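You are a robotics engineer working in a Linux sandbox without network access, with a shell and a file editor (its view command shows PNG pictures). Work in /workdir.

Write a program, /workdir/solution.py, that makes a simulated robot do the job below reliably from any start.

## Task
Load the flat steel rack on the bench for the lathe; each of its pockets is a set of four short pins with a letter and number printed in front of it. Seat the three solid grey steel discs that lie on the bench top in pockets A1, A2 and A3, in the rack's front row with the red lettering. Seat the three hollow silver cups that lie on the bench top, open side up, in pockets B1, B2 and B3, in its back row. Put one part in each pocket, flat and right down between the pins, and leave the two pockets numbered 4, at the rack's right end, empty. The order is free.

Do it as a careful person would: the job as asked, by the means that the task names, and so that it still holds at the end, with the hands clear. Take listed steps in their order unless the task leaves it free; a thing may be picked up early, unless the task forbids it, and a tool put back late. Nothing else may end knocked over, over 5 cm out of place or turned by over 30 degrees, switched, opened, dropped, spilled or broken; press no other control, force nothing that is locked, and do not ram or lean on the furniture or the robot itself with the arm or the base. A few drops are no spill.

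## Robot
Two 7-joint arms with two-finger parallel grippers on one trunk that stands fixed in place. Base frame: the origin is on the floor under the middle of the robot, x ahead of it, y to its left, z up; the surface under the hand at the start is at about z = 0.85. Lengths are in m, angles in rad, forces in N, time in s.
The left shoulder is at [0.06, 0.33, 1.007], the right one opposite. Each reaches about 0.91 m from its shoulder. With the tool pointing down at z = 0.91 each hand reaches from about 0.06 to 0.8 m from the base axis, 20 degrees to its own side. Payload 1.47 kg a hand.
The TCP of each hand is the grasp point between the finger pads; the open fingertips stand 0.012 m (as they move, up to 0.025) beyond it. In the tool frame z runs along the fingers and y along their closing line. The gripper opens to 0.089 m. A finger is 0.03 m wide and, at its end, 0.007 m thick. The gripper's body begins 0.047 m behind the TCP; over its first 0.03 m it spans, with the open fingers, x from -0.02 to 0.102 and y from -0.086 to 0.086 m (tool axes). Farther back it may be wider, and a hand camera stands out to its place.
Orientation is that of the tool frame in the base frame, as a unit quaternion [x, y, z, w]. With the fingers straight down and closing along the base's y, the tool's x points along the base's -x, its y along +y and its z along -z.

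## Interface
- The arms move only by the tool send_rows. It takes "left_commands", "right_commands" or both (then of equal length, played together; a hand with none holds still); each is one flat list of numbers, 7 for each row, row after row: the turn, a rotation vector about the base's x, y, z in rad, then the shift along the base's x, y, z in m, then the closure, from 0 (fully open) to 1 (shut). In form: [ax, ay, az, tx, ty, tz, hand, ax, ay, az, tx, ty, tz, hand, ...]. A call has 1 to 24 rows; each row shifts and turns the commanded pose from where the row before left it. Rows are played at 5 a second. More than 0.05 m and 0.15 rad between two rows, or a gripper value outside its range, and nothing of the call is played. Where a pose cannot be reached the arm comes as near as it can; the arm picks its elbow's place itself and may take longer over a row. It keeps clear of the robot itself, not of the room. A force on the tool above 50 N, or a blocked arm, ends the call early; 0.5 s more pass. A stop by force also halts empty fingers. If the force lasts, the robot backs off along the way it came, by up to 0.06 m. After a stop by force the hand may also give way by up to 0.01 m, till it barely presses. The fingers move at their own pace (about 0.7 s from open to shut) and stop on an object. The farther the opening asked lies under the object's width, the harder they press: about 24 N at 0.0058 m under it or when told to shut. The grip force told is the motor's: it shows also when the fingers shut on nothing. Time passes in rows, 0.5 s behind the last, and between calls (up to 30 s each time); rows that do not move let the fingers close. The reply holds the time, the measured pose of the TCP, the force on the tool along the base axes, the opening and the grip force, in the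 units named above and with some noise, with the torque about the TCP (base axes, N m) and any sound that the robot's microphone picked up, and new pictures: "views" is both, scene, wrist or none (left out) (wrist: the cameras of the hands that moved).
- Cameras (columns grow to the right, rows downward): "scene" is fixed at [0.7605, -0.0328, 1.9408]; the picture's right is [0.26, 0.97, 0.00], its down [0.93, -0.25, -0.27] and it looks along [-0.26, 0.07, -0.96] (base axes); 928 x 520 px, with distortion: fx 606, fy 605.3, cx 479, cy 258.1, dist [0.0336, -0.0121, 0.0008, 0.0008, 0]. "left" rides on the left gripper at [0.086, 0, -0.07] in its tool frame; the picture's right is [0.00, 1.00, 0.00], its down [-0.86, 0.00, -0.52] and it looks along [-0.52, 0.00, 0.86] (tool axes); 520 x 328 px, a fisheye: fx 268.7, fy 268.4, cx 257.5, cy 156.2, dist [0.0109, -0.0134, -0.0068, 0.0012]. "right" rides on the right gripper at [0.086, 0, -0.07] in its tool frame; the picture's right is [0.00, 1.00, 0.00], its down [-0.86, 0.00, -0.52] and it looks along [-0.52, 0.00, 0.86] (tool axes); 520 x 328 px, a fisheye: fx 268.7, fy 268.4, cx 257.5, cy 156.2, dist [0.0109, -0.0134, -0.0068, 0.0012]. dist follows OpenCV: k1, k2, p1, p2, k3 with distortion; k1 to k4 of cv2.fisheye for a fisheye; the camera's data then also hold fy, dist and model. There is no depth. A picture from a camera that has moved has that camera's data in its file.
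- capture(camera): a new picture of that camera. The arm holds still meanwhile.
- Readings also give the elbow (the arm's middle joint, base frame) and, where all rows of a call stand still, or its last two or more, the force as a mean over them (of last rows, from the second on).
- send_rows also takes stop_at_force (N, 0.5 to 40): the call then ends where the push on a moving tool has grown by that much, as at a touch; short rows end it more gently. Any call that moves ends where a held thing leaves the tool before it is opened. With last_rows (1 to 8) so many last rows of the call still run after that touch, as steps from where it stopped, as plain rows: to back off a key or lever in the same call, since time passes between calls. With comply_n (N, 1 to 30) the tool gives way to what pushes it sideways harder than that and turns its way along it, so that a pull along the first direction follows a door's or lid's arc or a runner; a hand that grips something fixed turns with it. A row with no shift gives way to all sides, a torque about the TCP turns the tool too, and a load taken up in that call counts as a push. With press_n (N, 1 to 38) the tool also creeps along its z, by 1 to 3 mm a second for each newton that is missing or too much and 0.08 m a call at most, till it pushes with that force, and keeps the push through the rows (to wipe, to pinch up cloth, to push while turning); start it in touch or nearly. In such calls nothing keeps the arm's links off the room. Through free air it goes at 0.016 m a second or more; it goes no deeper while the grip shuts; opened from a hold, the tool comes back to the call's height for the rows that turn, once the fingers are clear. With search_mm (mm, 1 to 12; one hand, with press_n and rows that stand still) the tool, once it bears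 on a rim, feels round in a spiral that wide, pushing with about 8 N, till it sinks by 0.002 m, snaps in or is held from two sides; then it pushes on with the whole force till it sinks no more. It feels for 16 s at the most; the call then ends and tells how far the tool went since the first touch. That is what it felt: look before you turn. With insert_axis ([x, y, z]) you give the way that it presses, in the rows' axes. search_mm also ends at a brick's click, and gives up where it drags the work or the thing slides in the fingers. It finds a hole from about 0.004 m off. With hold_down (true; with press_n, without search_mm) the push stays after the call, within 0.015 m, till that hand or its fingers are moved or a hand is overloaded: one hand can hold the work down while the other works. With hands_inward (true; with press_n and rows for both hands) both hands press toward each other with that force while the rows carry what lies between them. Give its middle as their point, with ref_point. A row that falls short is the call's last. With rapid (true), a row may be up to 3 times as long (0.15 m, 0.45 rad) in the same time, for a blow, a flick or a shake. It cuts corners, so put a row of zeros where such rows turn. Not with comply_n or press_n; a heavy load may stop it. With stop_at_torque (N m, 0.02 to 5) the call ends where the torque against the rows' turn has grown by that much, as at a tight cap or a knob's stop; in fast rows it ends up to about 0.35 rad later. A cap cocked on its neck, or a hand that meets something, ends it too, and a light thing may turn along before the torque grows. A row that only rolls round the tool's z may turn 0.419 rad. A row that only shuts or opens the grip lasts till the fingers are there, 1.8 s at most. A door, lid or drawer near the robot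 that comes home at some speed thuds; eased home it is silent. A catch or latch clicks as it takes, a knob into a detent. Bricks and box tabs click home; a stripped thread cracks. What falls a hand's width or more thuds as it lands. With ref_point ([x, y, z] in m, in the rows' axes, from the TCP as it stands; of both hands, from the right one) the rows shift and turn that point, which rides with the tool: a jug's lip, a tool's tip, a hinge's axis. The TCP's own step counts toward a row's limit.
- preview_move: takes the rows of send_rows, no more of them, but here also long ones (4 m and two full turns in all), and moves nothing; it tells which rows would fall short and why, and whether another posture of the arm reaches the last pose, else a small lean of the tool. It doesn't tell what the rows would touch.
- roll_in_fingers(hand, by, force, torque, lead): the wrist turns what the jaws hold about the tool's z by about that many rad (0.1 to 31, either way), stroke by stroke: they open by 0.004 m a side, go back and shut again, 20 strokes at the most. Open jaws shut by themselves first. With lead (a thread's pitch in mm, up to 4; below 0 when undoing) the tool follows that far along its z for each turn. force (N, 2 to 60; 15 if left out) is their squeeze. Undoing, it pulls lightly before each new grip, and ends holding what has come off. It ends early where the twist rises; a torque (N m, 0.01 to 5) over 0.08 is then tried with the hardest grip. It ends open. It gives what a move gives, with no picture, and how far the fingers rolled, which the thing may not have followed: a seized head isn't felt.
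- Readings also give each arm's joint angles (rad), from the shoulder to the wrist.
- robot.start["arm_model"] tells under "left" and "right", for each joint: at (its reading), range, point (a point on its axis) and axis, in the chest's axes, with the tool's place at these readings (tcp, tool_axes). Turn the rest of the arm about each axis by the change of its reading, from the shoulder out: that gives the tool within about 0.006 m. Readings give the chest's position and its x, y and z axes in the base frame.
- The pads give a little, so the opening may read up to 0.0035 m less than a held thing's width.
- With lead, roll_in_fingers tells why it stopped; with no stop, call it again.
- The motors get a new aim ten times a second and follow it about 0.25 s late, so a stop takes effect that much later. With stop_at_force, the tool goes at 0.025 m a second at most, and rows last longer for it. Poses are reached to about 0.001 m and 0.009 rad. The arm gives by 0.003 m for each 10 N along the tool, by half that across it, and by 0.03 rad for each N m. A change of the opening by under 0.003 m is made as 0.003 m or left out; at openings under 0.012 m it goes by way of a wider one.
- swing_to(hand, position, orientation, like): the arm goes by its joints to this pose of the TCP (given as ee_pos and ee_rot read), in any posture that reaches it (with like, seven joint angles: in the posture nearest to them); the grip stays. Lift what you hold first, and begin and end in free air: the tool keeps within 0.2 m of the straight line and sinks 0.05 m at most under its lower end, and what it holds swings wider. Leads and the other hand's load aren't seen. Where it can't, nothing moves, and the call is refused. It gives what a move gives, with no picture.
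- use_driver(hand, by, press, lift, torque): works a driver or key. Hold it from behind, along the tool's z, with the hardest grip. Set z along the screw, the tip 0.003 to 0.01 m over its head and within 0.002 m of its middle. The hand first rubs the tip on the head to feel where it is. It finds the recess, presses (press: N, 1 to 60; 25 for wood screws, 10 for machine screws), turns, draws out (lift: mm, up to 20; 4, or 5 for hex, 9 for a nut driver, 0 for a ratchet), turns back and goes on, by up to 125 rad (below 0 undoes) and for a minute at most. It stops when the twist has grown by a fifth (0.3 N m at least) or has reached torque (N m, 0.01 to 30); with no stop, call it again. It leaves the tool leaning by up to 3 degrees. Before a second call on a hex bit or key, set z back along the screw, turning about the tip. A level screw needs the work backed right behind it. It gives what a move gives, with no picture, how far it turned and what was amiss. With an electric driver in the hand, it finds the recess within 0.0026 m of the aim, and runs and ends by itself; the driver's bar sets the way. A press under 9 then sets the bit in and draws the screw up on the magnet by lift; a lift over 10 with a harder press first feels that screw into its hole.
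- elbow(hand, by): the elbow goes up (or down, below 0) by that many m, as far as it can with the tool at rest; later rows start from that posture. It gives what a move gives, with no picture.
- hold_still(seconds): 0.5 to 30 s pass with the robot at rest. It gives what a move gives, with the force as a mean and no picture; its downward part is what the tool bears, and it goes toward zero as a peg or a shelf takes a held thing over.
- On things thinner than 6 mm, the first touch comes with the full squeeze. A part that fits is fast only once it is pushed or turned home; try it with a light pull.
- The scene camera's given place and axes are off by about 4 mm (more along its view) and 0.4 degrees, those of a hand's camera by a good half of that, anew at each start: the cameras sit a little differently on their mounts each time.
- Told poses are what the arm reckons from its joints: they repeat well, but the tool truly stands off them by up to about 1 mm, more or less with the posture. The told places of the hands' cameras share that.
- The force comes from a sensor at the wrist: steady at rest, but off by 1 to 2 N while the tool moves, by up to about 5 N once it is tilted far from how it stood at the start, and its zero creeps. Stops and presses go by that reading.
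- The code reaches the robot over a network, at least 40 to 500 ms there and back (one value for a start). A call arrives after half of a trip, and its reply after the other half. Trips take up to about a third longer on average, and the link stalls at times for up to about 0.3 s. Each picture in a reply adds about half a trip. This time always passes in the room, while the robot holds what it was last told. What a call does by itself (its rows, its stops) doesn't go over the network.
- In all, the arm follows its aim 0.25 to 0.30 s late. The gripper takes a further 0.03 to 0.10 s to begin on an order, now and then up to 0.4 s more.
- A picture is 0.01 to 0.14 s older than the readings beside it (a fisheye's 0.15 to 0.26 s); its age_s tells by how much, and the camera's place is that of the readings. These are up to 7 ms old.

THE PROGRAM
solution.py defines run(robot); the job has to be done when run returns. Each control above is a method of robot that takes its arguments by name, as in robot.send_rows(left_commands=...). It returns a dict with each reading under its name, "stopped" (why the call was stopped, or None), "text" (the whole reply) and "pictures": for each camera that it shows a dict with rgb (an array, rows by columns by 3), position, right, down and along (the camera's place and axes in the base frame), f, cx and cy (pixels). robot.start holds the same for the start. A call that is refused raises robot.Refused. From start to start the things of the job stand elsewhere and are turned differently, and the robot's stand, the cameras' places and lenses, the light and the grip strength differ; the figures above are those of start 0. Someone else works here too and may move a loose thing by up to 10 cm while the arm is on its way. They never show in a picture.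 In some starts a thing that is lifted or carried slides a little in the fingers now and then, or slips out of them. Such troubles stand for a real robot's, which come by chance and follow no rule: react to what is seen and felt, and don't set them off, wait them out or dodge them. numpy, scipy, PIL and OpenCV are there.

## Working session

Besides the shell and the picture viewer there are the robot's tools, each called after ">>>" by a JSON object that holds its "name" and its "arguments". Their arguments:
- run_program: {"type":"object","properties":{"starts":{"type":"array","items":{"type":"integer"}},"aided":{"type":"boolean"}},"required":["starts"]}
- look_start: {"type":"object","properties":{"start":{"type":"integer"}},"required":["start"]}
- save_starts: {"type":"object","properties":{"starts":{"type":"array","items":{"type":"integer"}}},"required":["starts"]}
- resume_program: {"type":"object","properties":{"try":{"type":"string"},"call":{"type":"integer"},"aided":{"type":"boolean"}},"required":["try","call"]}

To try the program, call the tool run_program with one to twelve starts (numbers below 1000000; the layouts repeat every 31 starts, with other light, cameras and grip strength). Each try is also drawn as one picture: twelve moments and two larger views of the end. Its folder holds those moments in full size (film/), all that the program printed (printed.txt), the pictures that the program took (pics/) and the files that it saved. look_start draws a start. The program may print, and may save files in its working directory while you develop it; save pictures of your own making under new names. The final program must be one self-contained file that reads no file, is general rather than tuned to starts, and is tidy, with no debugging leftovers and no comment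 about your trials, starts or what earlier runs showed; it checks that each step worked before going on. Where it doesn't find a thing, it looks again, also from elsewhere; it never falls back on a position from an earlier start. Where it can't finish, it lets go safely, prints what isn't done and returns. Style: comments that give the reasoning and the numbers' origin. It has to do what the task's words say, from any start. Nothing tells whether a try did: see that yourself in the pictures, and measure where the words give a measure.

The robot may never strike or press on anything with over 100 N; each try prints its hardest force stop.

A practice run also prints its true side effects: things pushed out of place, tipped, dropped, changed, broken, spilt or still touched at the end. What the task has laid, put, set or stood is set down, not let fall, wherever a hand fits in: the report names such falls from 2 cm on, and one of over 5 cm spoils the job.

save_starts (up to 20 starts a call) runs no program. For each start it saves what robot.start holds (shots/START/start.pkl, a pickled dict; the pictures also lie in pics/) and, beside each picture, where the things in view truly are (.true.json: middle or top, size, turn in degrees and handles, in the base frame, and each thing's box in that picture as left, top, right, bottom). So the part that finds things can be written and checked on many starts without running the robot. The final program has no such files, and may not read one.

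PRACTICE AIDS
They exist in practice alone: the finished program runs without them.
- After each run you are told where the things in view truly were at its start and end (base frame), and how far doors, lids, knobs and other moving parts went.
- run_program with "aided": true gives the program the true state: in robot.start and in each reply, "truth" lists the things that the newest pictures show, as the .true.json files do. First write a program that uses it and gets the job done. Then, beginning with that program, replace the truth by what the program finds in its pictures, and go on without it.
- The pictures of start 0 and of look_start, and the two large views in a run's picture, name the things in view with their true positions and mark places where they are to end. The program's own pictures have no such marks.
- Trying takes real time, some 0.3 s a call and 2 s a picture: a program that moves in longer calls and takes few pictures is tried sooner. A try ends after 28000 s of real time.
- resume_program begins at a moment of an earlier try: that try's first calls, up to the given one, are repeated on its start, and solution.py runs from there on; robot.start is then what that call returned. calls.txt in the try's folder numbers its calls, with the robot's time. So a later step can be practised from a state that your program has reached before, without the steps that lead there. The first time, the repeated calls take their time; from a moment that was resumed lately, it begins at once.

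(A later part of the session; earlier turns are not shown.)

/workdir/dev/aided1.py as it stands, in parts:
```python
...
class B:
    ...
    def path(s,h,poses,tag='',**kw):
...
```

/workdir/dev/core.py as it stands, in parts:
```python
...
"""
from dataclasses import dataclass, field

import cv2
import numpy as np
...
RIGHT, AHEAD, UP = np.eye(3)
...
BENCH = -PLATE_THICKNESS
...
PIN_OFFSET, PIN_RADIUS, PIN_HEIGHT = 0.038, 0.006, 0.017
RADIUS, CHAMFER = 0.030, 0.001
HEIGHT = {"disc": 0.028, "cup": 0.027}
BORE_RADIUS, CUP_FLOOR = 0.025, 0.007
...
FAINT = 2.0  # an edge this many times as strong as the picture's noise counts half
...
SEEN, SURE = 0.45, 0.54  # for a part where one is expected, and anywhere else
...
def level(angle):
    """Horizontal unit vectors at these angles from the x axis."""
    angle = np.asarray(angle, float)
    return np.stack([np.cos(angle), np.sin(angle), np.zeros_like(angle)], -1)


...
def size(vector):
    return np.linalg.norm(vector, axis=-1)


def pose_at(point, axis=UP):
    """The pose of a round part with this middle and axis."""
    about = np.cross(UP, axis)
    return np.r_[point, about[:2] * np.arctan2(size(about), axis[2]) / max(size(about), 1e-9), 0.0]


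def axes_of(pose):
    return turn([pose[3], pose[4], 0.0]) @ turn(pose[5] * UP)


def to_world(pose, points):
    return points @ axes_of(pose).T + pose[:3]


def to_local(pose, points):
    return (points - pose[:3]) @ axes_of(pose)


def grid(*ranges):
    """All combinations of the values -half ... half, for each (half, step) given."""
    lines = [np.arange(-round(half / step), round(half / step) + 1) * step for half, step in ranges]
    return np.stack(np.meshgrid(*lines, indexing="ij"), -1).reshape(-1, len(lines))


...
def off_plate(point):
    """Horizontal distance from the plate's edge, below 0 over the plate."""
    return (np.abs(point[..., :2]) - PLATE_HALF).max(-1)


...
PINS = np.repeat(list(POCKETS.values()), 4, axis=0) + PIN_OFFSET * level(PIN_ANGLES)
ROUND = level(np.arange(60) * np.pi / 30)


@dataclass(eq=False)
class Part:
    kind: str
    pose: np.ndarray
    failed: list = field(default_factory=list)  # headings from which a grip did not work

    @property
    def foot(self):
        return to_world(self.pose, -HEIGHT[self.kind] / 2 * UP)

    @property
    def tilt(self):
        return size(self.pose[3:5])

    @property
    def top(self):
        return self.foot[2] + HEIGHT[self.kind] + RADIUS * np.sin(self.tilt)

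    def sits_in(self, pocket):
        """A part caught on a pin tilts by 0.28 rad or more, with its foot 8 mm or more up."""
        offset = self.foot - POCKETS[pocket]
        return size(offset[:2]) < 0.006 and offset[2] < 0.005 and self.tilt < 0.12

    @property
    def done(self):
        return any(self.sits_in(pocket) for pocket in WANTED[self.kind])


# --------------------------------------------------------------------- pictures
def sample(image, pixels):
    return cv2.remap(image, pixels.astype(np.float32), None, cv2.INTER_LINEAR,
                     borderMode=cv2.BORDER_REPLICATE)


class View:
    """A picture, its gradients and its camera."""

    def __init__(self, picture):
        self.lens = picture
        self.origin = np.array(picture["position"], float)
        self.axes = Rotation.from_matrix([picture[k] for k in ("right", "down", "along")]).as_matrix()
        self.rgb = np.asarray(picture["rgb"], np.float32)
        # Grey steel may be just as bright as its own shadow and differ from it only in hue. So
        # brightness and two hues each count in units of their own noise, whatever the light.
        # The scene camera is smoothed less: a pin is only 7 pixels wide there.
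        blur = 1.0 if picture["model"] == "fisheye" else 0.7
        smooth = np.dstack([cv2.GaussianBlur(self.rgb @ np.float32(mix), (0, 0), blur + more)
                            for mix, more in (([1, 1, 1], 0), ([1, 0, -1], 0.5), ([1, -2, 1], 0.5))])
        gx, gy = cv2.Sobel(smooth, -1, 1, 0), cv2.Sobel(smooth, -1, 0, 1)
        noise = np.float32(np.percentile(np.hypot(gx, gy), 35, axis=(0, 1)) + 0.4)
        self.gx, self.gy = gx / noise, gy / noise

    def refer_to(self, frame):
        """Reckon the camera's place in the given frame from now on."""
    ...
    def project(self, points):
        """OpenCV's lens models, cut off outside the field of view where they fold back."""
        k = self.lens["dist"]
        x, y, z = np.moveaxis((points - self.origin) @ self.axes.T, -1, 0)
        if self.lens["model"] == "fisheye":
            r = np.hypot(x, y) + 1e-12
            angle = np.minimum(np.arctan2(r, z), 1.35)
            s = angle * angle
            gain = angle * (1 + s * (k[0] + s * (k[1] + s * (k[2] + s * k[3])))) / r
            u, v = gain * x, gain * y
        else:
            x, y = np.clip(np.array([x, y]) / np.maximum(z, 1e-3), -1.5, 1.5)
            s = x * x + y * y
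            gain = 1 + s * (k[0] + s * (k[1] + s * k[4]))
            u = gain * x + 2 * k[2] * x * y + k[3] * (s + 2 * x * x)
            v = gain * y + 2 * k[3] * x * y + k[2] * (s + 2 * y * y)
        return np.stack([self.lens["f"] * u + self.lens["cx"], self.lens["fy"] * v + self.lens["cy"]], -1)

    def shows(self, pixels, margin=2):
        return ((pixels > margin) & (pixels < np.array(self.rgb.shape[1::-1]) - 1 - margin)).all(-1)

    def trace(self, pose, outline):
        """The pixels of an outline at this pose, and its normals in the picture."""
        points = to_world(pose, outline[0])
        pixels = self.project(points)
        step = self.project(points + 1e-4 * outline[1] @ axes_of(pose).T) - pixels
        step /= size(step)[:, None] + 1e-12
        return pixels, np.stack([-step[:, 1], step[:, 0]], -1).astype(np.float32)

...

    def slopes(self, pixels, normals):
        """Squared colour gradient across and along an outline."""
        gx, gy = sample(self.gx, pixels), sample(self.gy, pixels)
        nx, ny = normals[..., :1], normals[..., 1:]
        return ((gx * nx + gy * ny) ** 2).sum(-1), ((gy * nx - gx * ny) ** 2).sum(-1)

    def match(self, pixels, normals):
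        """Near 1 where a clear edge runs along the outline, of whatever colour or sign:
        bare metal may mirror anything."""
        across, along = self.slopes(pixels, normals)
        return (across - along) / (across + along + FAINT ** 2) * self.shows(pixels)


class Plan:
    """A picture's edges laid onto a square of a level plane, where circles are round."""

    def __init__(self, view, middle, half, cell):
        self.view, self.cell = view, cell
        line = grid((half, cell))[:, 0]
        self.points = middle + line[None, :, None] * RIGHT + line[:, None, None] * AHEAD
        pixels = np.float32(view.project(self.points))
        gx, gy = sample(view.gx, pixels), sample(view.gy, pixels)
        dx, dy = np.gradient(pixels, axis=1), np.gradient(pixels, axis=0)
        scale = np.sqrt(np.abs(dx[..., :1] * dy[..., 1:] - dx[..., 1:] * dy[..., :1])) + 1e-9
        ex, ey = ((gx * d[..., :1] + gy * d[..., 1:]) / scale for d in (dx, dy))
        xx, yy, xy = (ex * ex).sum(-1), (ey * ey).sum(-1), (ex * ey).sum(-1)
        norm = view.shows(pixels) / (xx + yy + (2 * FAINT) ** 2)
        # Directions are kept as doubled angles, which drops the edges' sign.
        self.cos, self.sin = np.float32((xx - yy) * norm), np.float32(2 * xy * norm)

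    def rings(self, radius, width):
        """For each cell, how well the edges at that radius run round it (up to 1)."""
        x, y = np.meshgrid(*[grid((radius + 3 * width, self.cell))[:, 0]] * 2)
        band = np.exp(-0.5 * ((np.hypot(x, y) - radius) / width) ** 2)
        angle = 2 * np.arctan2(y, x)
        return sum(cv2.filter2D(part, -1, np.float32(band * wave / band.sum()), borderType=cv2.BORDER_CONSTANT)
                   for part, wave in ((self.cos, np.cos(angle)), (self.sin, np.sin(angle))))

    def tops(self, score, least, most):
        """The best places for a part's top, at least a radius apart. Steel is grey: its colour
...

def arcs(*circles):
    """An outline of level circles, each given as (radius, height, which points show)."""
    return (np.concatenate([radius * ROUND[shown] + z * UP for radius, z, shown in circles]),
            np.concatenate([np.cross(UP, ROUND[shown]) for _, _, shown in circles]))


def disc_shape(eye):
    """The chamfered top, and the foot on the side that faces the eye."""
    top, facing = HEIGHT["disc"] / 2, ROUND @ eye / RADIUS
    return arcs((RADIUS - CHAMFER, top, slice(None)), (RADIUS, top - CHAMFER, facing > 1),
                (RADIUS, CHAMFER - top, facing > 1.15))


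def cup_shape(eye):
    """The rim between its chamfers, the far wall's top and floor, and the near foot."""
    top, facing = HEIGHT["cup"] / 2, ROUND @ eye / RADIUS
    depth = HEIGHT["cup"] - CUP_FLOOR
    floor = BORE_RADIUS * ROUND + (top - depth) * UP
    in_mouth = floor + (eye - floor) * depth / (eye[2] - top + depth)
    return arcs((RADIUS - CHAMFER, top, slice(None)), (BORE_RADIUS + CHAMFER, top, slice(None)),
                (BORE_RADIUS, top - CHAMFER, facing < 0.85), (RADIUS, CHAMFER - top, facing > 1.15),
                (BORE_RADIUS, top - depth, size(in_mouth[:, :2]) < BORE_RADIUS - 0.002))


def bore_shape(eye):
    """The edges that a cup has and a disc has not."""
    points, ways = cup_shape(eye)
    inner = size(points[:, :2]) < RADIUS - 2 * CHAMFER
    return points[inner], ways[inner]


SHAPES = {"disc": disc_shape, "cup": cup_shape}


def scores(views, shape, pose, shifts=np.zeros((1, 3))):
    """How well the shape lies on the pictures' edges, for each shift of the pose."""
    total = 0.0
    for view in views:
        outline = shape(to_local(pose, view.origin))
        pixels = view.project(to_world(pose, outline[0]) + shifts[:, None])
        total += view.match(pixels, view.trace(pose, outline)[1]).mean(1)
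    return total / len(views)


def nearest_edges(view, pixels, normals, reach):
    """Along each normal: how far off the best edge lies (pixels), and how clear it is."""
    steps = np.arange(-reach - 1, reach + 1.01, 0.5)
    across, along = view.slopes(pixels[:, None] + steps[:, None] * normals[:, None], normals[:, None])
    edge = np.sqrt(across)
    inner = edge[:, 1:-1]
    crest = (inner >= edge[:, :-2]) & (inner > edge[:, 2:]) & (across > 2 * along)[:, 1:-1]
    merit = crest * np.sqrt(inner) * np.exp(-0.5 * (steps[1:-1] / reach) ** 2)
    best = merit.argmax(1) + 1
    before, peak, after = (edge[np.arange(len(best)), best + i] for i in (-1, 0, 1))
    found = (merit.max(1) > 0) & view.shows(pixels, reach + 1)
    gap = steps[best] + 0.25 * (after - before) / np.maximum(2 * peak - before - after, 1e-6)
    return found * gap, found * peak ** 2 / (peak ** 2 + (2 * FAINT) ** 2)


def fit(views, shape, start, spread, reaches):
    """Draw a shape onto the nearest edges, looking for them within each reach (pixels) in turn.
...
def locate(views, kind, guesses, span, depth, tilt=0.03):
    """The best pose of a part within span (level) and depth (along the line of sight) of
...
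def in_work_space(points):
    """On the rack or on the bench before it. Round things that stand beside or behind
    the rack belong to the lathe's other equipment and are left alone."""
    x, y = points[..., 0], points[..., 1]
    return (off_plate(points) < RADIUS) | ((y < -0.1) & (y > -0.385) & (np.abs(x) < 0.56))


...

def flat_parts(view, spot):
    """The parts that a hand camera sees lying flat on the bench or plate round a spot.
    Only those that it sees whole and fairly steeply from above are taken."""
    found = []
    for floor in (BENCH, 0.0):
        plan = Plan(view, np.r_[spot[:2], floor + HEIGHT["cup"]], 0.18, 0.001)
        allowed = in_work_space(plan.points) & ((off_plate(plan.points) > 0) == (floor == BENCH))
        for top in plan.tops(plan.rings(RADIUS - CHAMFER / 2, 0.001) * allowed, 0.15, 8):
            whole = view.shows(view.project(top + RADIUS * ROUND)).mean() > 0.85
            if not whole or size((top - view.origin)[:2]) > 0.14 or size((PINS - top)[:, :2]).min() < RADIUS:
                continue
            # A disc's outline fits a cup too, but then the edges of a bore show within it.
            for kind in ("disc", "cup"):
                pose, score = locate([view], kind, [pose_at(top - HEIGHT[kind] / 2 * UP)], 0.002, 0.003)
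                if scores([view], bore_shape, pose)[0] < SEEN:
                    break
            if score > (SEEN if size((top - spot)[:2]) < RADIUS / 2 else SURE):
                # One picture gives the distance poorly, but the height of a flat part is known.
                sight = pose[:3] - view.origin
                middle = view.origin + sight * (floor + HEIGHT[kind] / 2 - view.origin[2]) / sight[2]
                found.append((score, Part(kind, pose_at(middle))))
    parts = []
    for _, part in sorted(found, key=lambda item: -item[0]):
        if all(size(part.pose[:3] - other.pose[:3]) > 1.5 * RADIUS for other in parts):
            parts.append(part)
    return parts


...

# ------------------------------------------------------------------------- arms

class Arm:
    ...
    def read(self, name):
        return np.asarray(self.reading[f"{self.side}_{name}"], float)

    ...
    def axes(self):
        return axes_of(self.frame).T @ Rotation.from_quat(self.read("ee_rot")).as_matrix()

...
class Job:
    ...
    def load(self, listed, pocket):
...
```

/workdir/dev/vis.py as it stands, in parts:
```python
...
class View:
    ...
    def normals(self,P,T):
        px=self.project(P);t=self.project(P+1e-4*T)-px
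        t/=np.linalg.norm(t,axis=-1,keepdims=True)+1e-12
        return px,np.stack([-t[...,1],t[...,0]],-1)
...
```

```bash
cd /workdir && cp dev/core.py dev/core_007.py && cat > /tmp/p.py <<'EOF'
s=open('/workdir/dev/core.py').read()
def rep(a,b,n=1):
    global s
    assert s.count(a)==n,(a,s.count(a))
    s=s.replace(a,b)
def between(a,b,new):
    global s
    i=s.index(a);j=s.index(b,i);s=s[:i]+new+s[j:]

between('''    @property
    def foot(self):''','''    def sits_in''','''    @property
    def axis(self):
        return axes_of(self.pose)[:, 2]

    @property
    def foot(self):
        return self.pose[:3] - HEIGHT[self.kind] / 2 * self.axis

    @property
    def tilt(self):
        return size(self.pose[3:5])

    @property
    def on_side(self):
        return self.tilt > np.arctan2(RADIUS, HEIGHT[self.kind] / 2)  # past its tipping point

    @property
    def rise(self):
        """How far it reaches above and below its middle."""
        return HEIGHT[self.kind] / 2 * abs(np.cos(self.tilt)) + RADIUS * np.sin(self.tilt)

''')
rep('''        self.gx, self.gy = gx / noise, gy / noise
''','''        self.gx, self.gy = gx / noise, gy / noise
        self.edges = edge_field(self.gx, self.gy, FAINT)
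''')
rep('''class View:''','''def edge_field(gx, gy, faint):
    """Edges as vectors up to 1 long at twice their normal's angle. That drops their sign
    and colour, as it must: bare metal may mirror anything."""
    xx, yy, xy = (gx * gx).sum(-1), (gy * gy).sum(-1), (gx * gy).sum(-1)
    return np.float32(np.dstack([xx - yy, 2 * xy]) / (xx + yy + faint ** 2)[..., None])


class View:''')
between('''    def slopes(self, pixels, normals):''','''class Plan:''','''    def match(self, pixels, normals):
        """Near 1 where a clear edge runs along the outline, below 0 where one crosses it."""
        edges, (nx, ny) = sample(self.edges, pixels), normals.T
        return (edges[..., 0] * (nx * nx - ny * ny) + edges[..., 1] * 2 * nx * ny) * self.shows(pixels)


''')
between('''        xx, yy, xy = (ex * ex)''','''    def rings(''','''        self.edges = edge_field(ex, ey, 2 * FAINT) * view.shows(pixels)[..., None]

''')
rep('''        return sum(cv2.filter2D(part, -1, np.float32(band * wave / band.sum()), borderType=cv2.BORDER_CONSTANT)
                   for part, wave in ((self.cos, np.cos(angle)), (self.sin, np.sin(angle))))''',
'''        return sum(cv2.filter2D(self.edges[..., i], -1, np.float32(band * wave(angle) / band.sum()),
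                                borderType=cv2.BORDER_CONSTANT) for i, wave in enumerate((np.cos, np.sin)))''')
rep('''    across, along = view.slopes(pixels[:, None] + steps[:, None] * normals[:, None], normals[:, None])
''','''    gx, gy = (sample(image, pixels[:, None] + steps[:, None] * normals[:, None]) for image in (view.gx, view.gy))
    nx, ny = normals.T[..., None, None]
    across, along = ((gx * nx + gy * ny) ** 2).sum(-1), ((gy * nx - gx * ny) ** 2).sum(-1)
''')
rep('''        x, y, z = np.moveaxis((points - self.origin) @ self.axes.T, -1, 0)
''','''        x, y, z = np.moveaxis((points - self.origin) @ self.axes.T, -1, 0)
''')
between('''def arcs(*circles):''','''SHAPES = ''','''def arcs(*circles):
    """An outline of level circles, each given as (radius, height, which points show)."""
    return np.concatenate([np.array([radius * ROUND + z * UP, ROUND_WAYS])[:, shown & (ROUND[:, 2] == 0)]
                           for radius, z, shown in circles], axis=1)


def body_shape(eye, half):
    """The chamfered edge of each end, as far as it shows, and the wall's two straight edges."""
    facing = ROUND @ eye / RADIUS
    ends = arcs(*[(RADIUS - CHAMFER, end * half, end * eye[2] > half) for end in (1, -1)],
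                *[(RADIUS, end * (half - CHAMFER), facing > 1.1) for end in (1, -1)])
    if size(eye[:2]) < RADIUS + 0.4 * abs(eye[2]):  # the wall is seen edge-on
        return ends
    sides = RADIUS * level(np.arctan2(eye[1], eye[0]) + np.arccos(RADIUS / size(eye[:2])) * np.array([1, -1]))
    points = (sides[:, None] + np.linspace(-0.8, 0.8, 9)[:, None] * half * UP).reshape(-1, 3)
    return np.concatenate([ends, [points, np.tile(UP, (len(points), 1))]], axis=1)


def bore_shape(eye):
    """The edges that a cup has and a disc has not: the bore's chamfer and its floor."""
    top, depth = HEIGHT["cup"] / 2, HEIGHT["cup"] - CUP_FLOOR
    if eye[2] < top + 0.3 * size(eye[:2]):
        return np.zeros((2, 0, 3))
    floor = BORE_RADIUS * ROUND + (top - depth) * UP
    in_mouth = floor + (eye - floor) * depth / (eye[2] - top + depth)
    return arcs((BORE_RADIUS + CHAMFER, top, True), (BORE_RADIUS, top - CHAMFER, ROUND @ eye < BORE_RADIUS),
                (BORE_RADIUS, top - depth, size(in_mouth[:, :2]) < BORE_RADIUS - 0.002))


def disc_shape(eye):
    return body_shape(eye, HEIGHT["disc"] / 2)


def cup_shape(eye):
    return np.concatenate([body_shape(eye, HEIGHT["cup"] / 2), bore_shape(eye)], axis=1)


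''')
rep("ROUND = level(np.arange(60) * np.pi / 30)\n","ROUND = level(np.arange(60) * np.pi / 30)\nROUND_WAYS = np.cross(UP, ROUND)\n")
rep('''    total = 0.0
    for view in views:
        outline = shape(to_local(pose, view.origin))
        pixels = view.project(to_world(pose, outline[0]) + shifts[:, None])
        total += view.match(pixels, view.trace(pose, outline)[1]).mean(1)
''','''    total = np.zeros(len(shifts))
    for view in views:
        outline = shape(to_local(pose, view.origin))
        if len(outline[0]):
            pixels = view.project(to_world(pose, outline[0]) + shifts[:, None])
            total += view.match(pixels, view.trace(pose, outline)[1]).mean(1)
''')
between('''def flat_parts(view, spot):''','''# ------------------------------------------------------------------------- arms''','''def identify(views, pose, tilt):
    """The part whose outside fits this pose, and its score. A disc's outline fits a cup
    too, but then the edges of a bore show within it."""
    pose, score = locate(views, "disc", [pose], 0.002, 0.003, tilt)
    if scores(views, bore_shape, pose)[0] < SEEN:
        return Part("disc", pose), score
    pose, score = locate(views, "cup", [pose], 0.002, 0.003, tilt)
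    return Part("cup", pose), score


def flat_parts(view, spot):
    """The parts that a hand camera sees lying flat on the bench round a spot. Only those
    that it sees whole and fairly steeply from above are taken."""
    plan = Plan(view, np.r_[spot[:2], BENCH + HEIGHT["cup"]], 0.18, 0.001)
    allowed = in_work_space(plan.points) & (off_plate(plan.points) > 0)
    parts = []
    for top in plan.tops(plan.rings(RADIUS - CHAMFER / 2, 0.001) * allowed, 0.15, 6):
        whole = view.shows(view.project(top + RADIUS * ROUND)).mean() > 0.85
        if whole and size((top - view.origin)[:2]) < 0.14 and off_plate(top) > RADIUS:
            part, score = identify([view], pose_at(top - HEIGHT["cup"] / 2 * UP), 0.03)
            # One picture gives the distance poorly, but the height of a flat part is known.
            sight = part.pose[:3] - view.origin
            part.pose = pose_at(view.origin + sight * (BENCH + part.rise - view.origin[2]) / sight[2])
            if score > (SEEN if size((top - spot)[:2]) < RADIUS / 2 else SURE) and all(
                    size(part.pose[:3] - other.pose[:3]) > 1.5 * RADIUS for other in parts):
                parts.append(part)
    return parts


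def resting_poses(middle, known):
    """How a fallen part may lie near a place: flat, on its side, or propped up at 0.15 to
    0.75 rad; with its lowest point on the bench, on the plate or on pins."""
    near_rack = off_plate(middle) < 2 * RADIUS
    propped = near_rack or any(size((middle - part.pose[:3])[:2]) < 3 * RADIUS for part in known)
    floors = [BENCH] * int(off_plate(middle) > -RADIUS) + [0.0] * int(near_rack)
    tilts = [np.zeros(3), *np.pi / 2 * level(np.arange(18) * np.pi / 18)]
    for count in (6, 12, 18, 24, 30) if propped else ():
        tilts.extend(count / 40 * level(np.arange(count) * 2 * np.pi / count))
    for floor, tilt in [*product(floors, tilts), *[(PIN_HEIGHT, np.zeros(3))] * int(near_rack)]:
        pose = np.r_[middle[:2], floor, tilt]
        yield pose + Part("disc", pose).rise * np.eye(6)[2]


def stray_part(views, spot, half, known):
    """A part within half of a spot that is not known yet, however it lies, or None.

    All poses are tried, square by square; several views then settle height and tilt.
    """
    def unknown(points):
        return np.all([size(points - part.pose[:3]) > 0.026 for part in known] + [in_work_space(points)], axis=0)

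    def thinned(eye):
        return disc_shape(eye)[:, ::3]

    shifts, starts = grid((0.024, 0.003), (0.024, 0.003), (0, 1)), []
    for middle in spot + grid((half, 0.05), (half, 0.05), (0, 1)):
        for pose in resting_poses(middle, known):
            free = shifts[unknown(pose[:3] + shifts)]
            if len(free):
                merit = scores(views, thinned, pose, free)
                starts.append((merit.max(), pose + np.r_[free[merit.argmax()], 0, 0, 0]))
    found = []
    for _, start in sorted(starts, key=lambda start: -start[0])[:30]:
        pose, share = fit(views, disc_shape, start, [0.003, 0.003, 0.0015, 0.1, 0.1, 1], [3, 2, 1.5, 1.5])
        if unknown(pose[:3]):
            found.append((share + scores(views, disc_shape, pose)[0], pose))
    if found:
        part, score = identify(views, max(found, key=lambda item: item[0])[1], 0.05)
        if score > SURE:
            return part
    return None


''')
rep("from dataclasses import dataclass, field\n","from dataclasses import dataclass, field\nfrom itertools import product\n")
open('/workdir/dev/core.py','w').write(s)
EOF
python3 /tmp/p.py; cat > dev/t_stray.py <<'EOF'
import sys,time,pickle; sys.path.insert(0,'dev')
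import core
from core import *
np.set_printoptions(precision=1,suppress=True,linewidth=220)
r=sys.argv[1];L=pickle.load(open(f'runs/{r}/views.pkl','rb'));V={v['n']:v for v in L}
def mk(v):
    w=View(v['pic']);w.origin,w.axes=v['origin'],v['axes'];return w
_id=core.identify
def idf(views,pose,tilt):
    p,s=_id(views,pose,tilt);global last;last=(p,s,scores(views,bore_shape,pose)[0],fit(views,disc_shape,pose,[1e-4]*6,[1.5])[1]);return p,s
core.identify=idf
for n in map(int,sys.argv[2].split(',')):
    views=[mk(V[n+i]) for i in range(3)];T=V[n]['true'];spot=np.r_[views[0].origin[:2],0]
    odd=[t for t in T if t[2]>3 or t[1][2]>0.02]
    tgt=min(odd,key=lambda t:size(t[1]-spot),default=None)
    if tgt is not None and np.abs(tgt[1]-spot)[:2].max()>0.125: tgt=None
    known=[Part(t[0],pose_at(t[1])) for t in T if t is not tgt]
    t0=time.time();last=None;p=stray_part(views,spot,0.1,known)
    q,s,b,sh=last
    print(n,f'{time.time()-t0:.0f}s','want',None if tgt is None else (tgt[0],(tgt[1]-spot)*1000,tgt[2]),'got',p is not None,q.kind,f'{s:.2f} bore {b:.2f} share {sh:.2f}',(q.pose[:3]-(tgt[1] if tgt else 0))*1000,f'tilt {np.degrees(q.tilt):.0f}',np.degrees(q.pose[3:5]),flush=True)
EOF
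export OMP_NUM_THREADS=1 OPENBLAS_NUM_THREADS=1; (python3 dev/t_held5.py > /tmp/h.txt &); timeout 560 python3 dev/t_stray.py 007_start1 11,18,24,37,41,44,50,53,89; cat /tmp/h.txt
```

```text
11 17s want ('cup', array([-33.9, -72.6,  18. ]), 90) got True disc 0.65 bore 0.00 share 0.45 [-0.5 -1.  -1.6] tilt 90 [89.6  8.3]
18 20s want ('cup', array([  2.6, -23.7,  31. ]), 0) got True cup 0.82 bore 0.77 share 0.72 [-0.1 -0.  -0.9] tilt 2 [ 2.2 -0.4]
24 20s want ('cup', array([ -0.7, -16.8,  23. ]), 19) got True cup 0.72 bore 0.73 share 0.51 [-0.6 -0.6 -2.5] tilt 15 [12.8 -8.2]
37 21s want ('cup', array([  0.6, -35.4,  26. ]), 27) got True cup 0.77 bore 0.74 share 0.51 [ 0.3  0.7 -1.2] tilt 28 [27.7 -0.6]
41 19s want None got True disc 0.59 bore 0.17 share 0.25 [ 164.9 -154.7   24. ] tilt 32 [28.4 15.6]
44 6s want None got False disc 0.39 bore 0.15 share 0.17 [-413.1 -180.2   14.4] tilt 44 [-39.9  17.5]
50 22s want ('cup', array([-0.9, -1.9, 26. ]), 27) got True cup 0.68 bore 0.61 share 0.47 [ 0.  -0.6 -2.5] tilt 21 [20.6  1.4]
53 5s want None got False disc 0.44 bore 0.35 share 0.15 [ 459.5 -119.6   -3. ] tilt 2 [-1.7  0.2]
89 22s want ('cup', array([ 2.5,  1.4, 26. ]), 27) got True cup 0.76 bore 0.69 share 0.47 [ 0.1  0.6 -1.7] tilt 27 [27.1  0.1]
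('cup', 'after', True) 6 mean [-0.23 -0.31 -0.94  0.01  0.01  0.72] sd [0.28 0.57 0.81 0.   0.01 0.04] max [0.68 1.41 2.1  0.02 0.01] min score 0.66
('cup', 'around', True) 9 mean [ 0.25  0.13 -0.04 -0.    0.01  0.76] sd [1.19 0.48 1.12 0.01 0.01 0.03] max [3.46 1.11 2.2  0.02 0.01] min score 0.7
('cup', 'low', True) 9 mean [ 0.31 -0.37 -0.83  0.01  0.01  0.76] sd [0.48 0.46 1.13 0.01 0.01 0.03] max [1.02 0.85 3.22 0.02 0.01] min score 0.7
('cup', 'over', True) 12 mean [ 0.25 -0.24 -0.95 -0.    0.01  0.75] sd [0.68 0.52 0.69 0.01 0.   0.03] max [1.64 1.05 2.24 0.01 0.01] min score 0.68
('cup', 'seated', True) 6 mean [ 0.21 -0.34 -0.62  0.    0.01  0.72] sd [0.15 0.35 0.54 0.   0.01 0.03] max [0.46 0.98 1.23 0.01 0.02] min score 0.67
('disc', 'after', True) 8 mean [-0.11 -0.7  -1.93 -0.   -0.    0.79] sd [0.44 0.73 1.04 0.   0.01 0.06] max [0.97 1.87 3.75 0.01 0.02] min score 0.69
('disc', 'around', False) 8 mean [ 0.64  0.52  1.01 -0.01  0.01  0.86] sd [1.58 0.76 1.   0.01 0.01 0.05] max [2.82 1.3  2.39 0.03 0.02] min score 0.79
('disc', 'around', True) 1 mean [ 0.38 -0.72 -0.36 -0.    0.01  0.89] sd [0. 0. 0. 0. 0. 0.] max [0.38 0.72 0.36 0.   0.01] min score 0.89
('disc', 'low', False) 8 mean [ 0.15 -0.08 -0.81  0.    0.    0.81] sd [2.18 0.94 2.17 0.02 0.01 0.28] max [4.25 1.85 5.44 0.03 0.01] min score 0.07
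('disc', 'low', True) 1 mean [ 0.48 -0.02  0.21 -0.01  0.    0.93] sd [0. 0. 0. 0. 0. 0.] max [0.48 0.02 0.21 0.01 0.  ] min score 0.93
('disc', 'over', True) 16 mean [-0.11 -0.22 -1.06  0.    0.    0.82] sd [0.65 0.36 0.79 0.01 0.   0.03] max [1.31 1.02 3.74 0.02 0.01] min score 0.74
('disc', 'seated', True) 8 mean [-0.17 -0.24 -1.12 -0.01 -0.    0.79] sd [0.35 0.51 0.54 0.01 0.01 0.04] max [0.79 1.   2.18 0.04 0.02] min score 0.71
```

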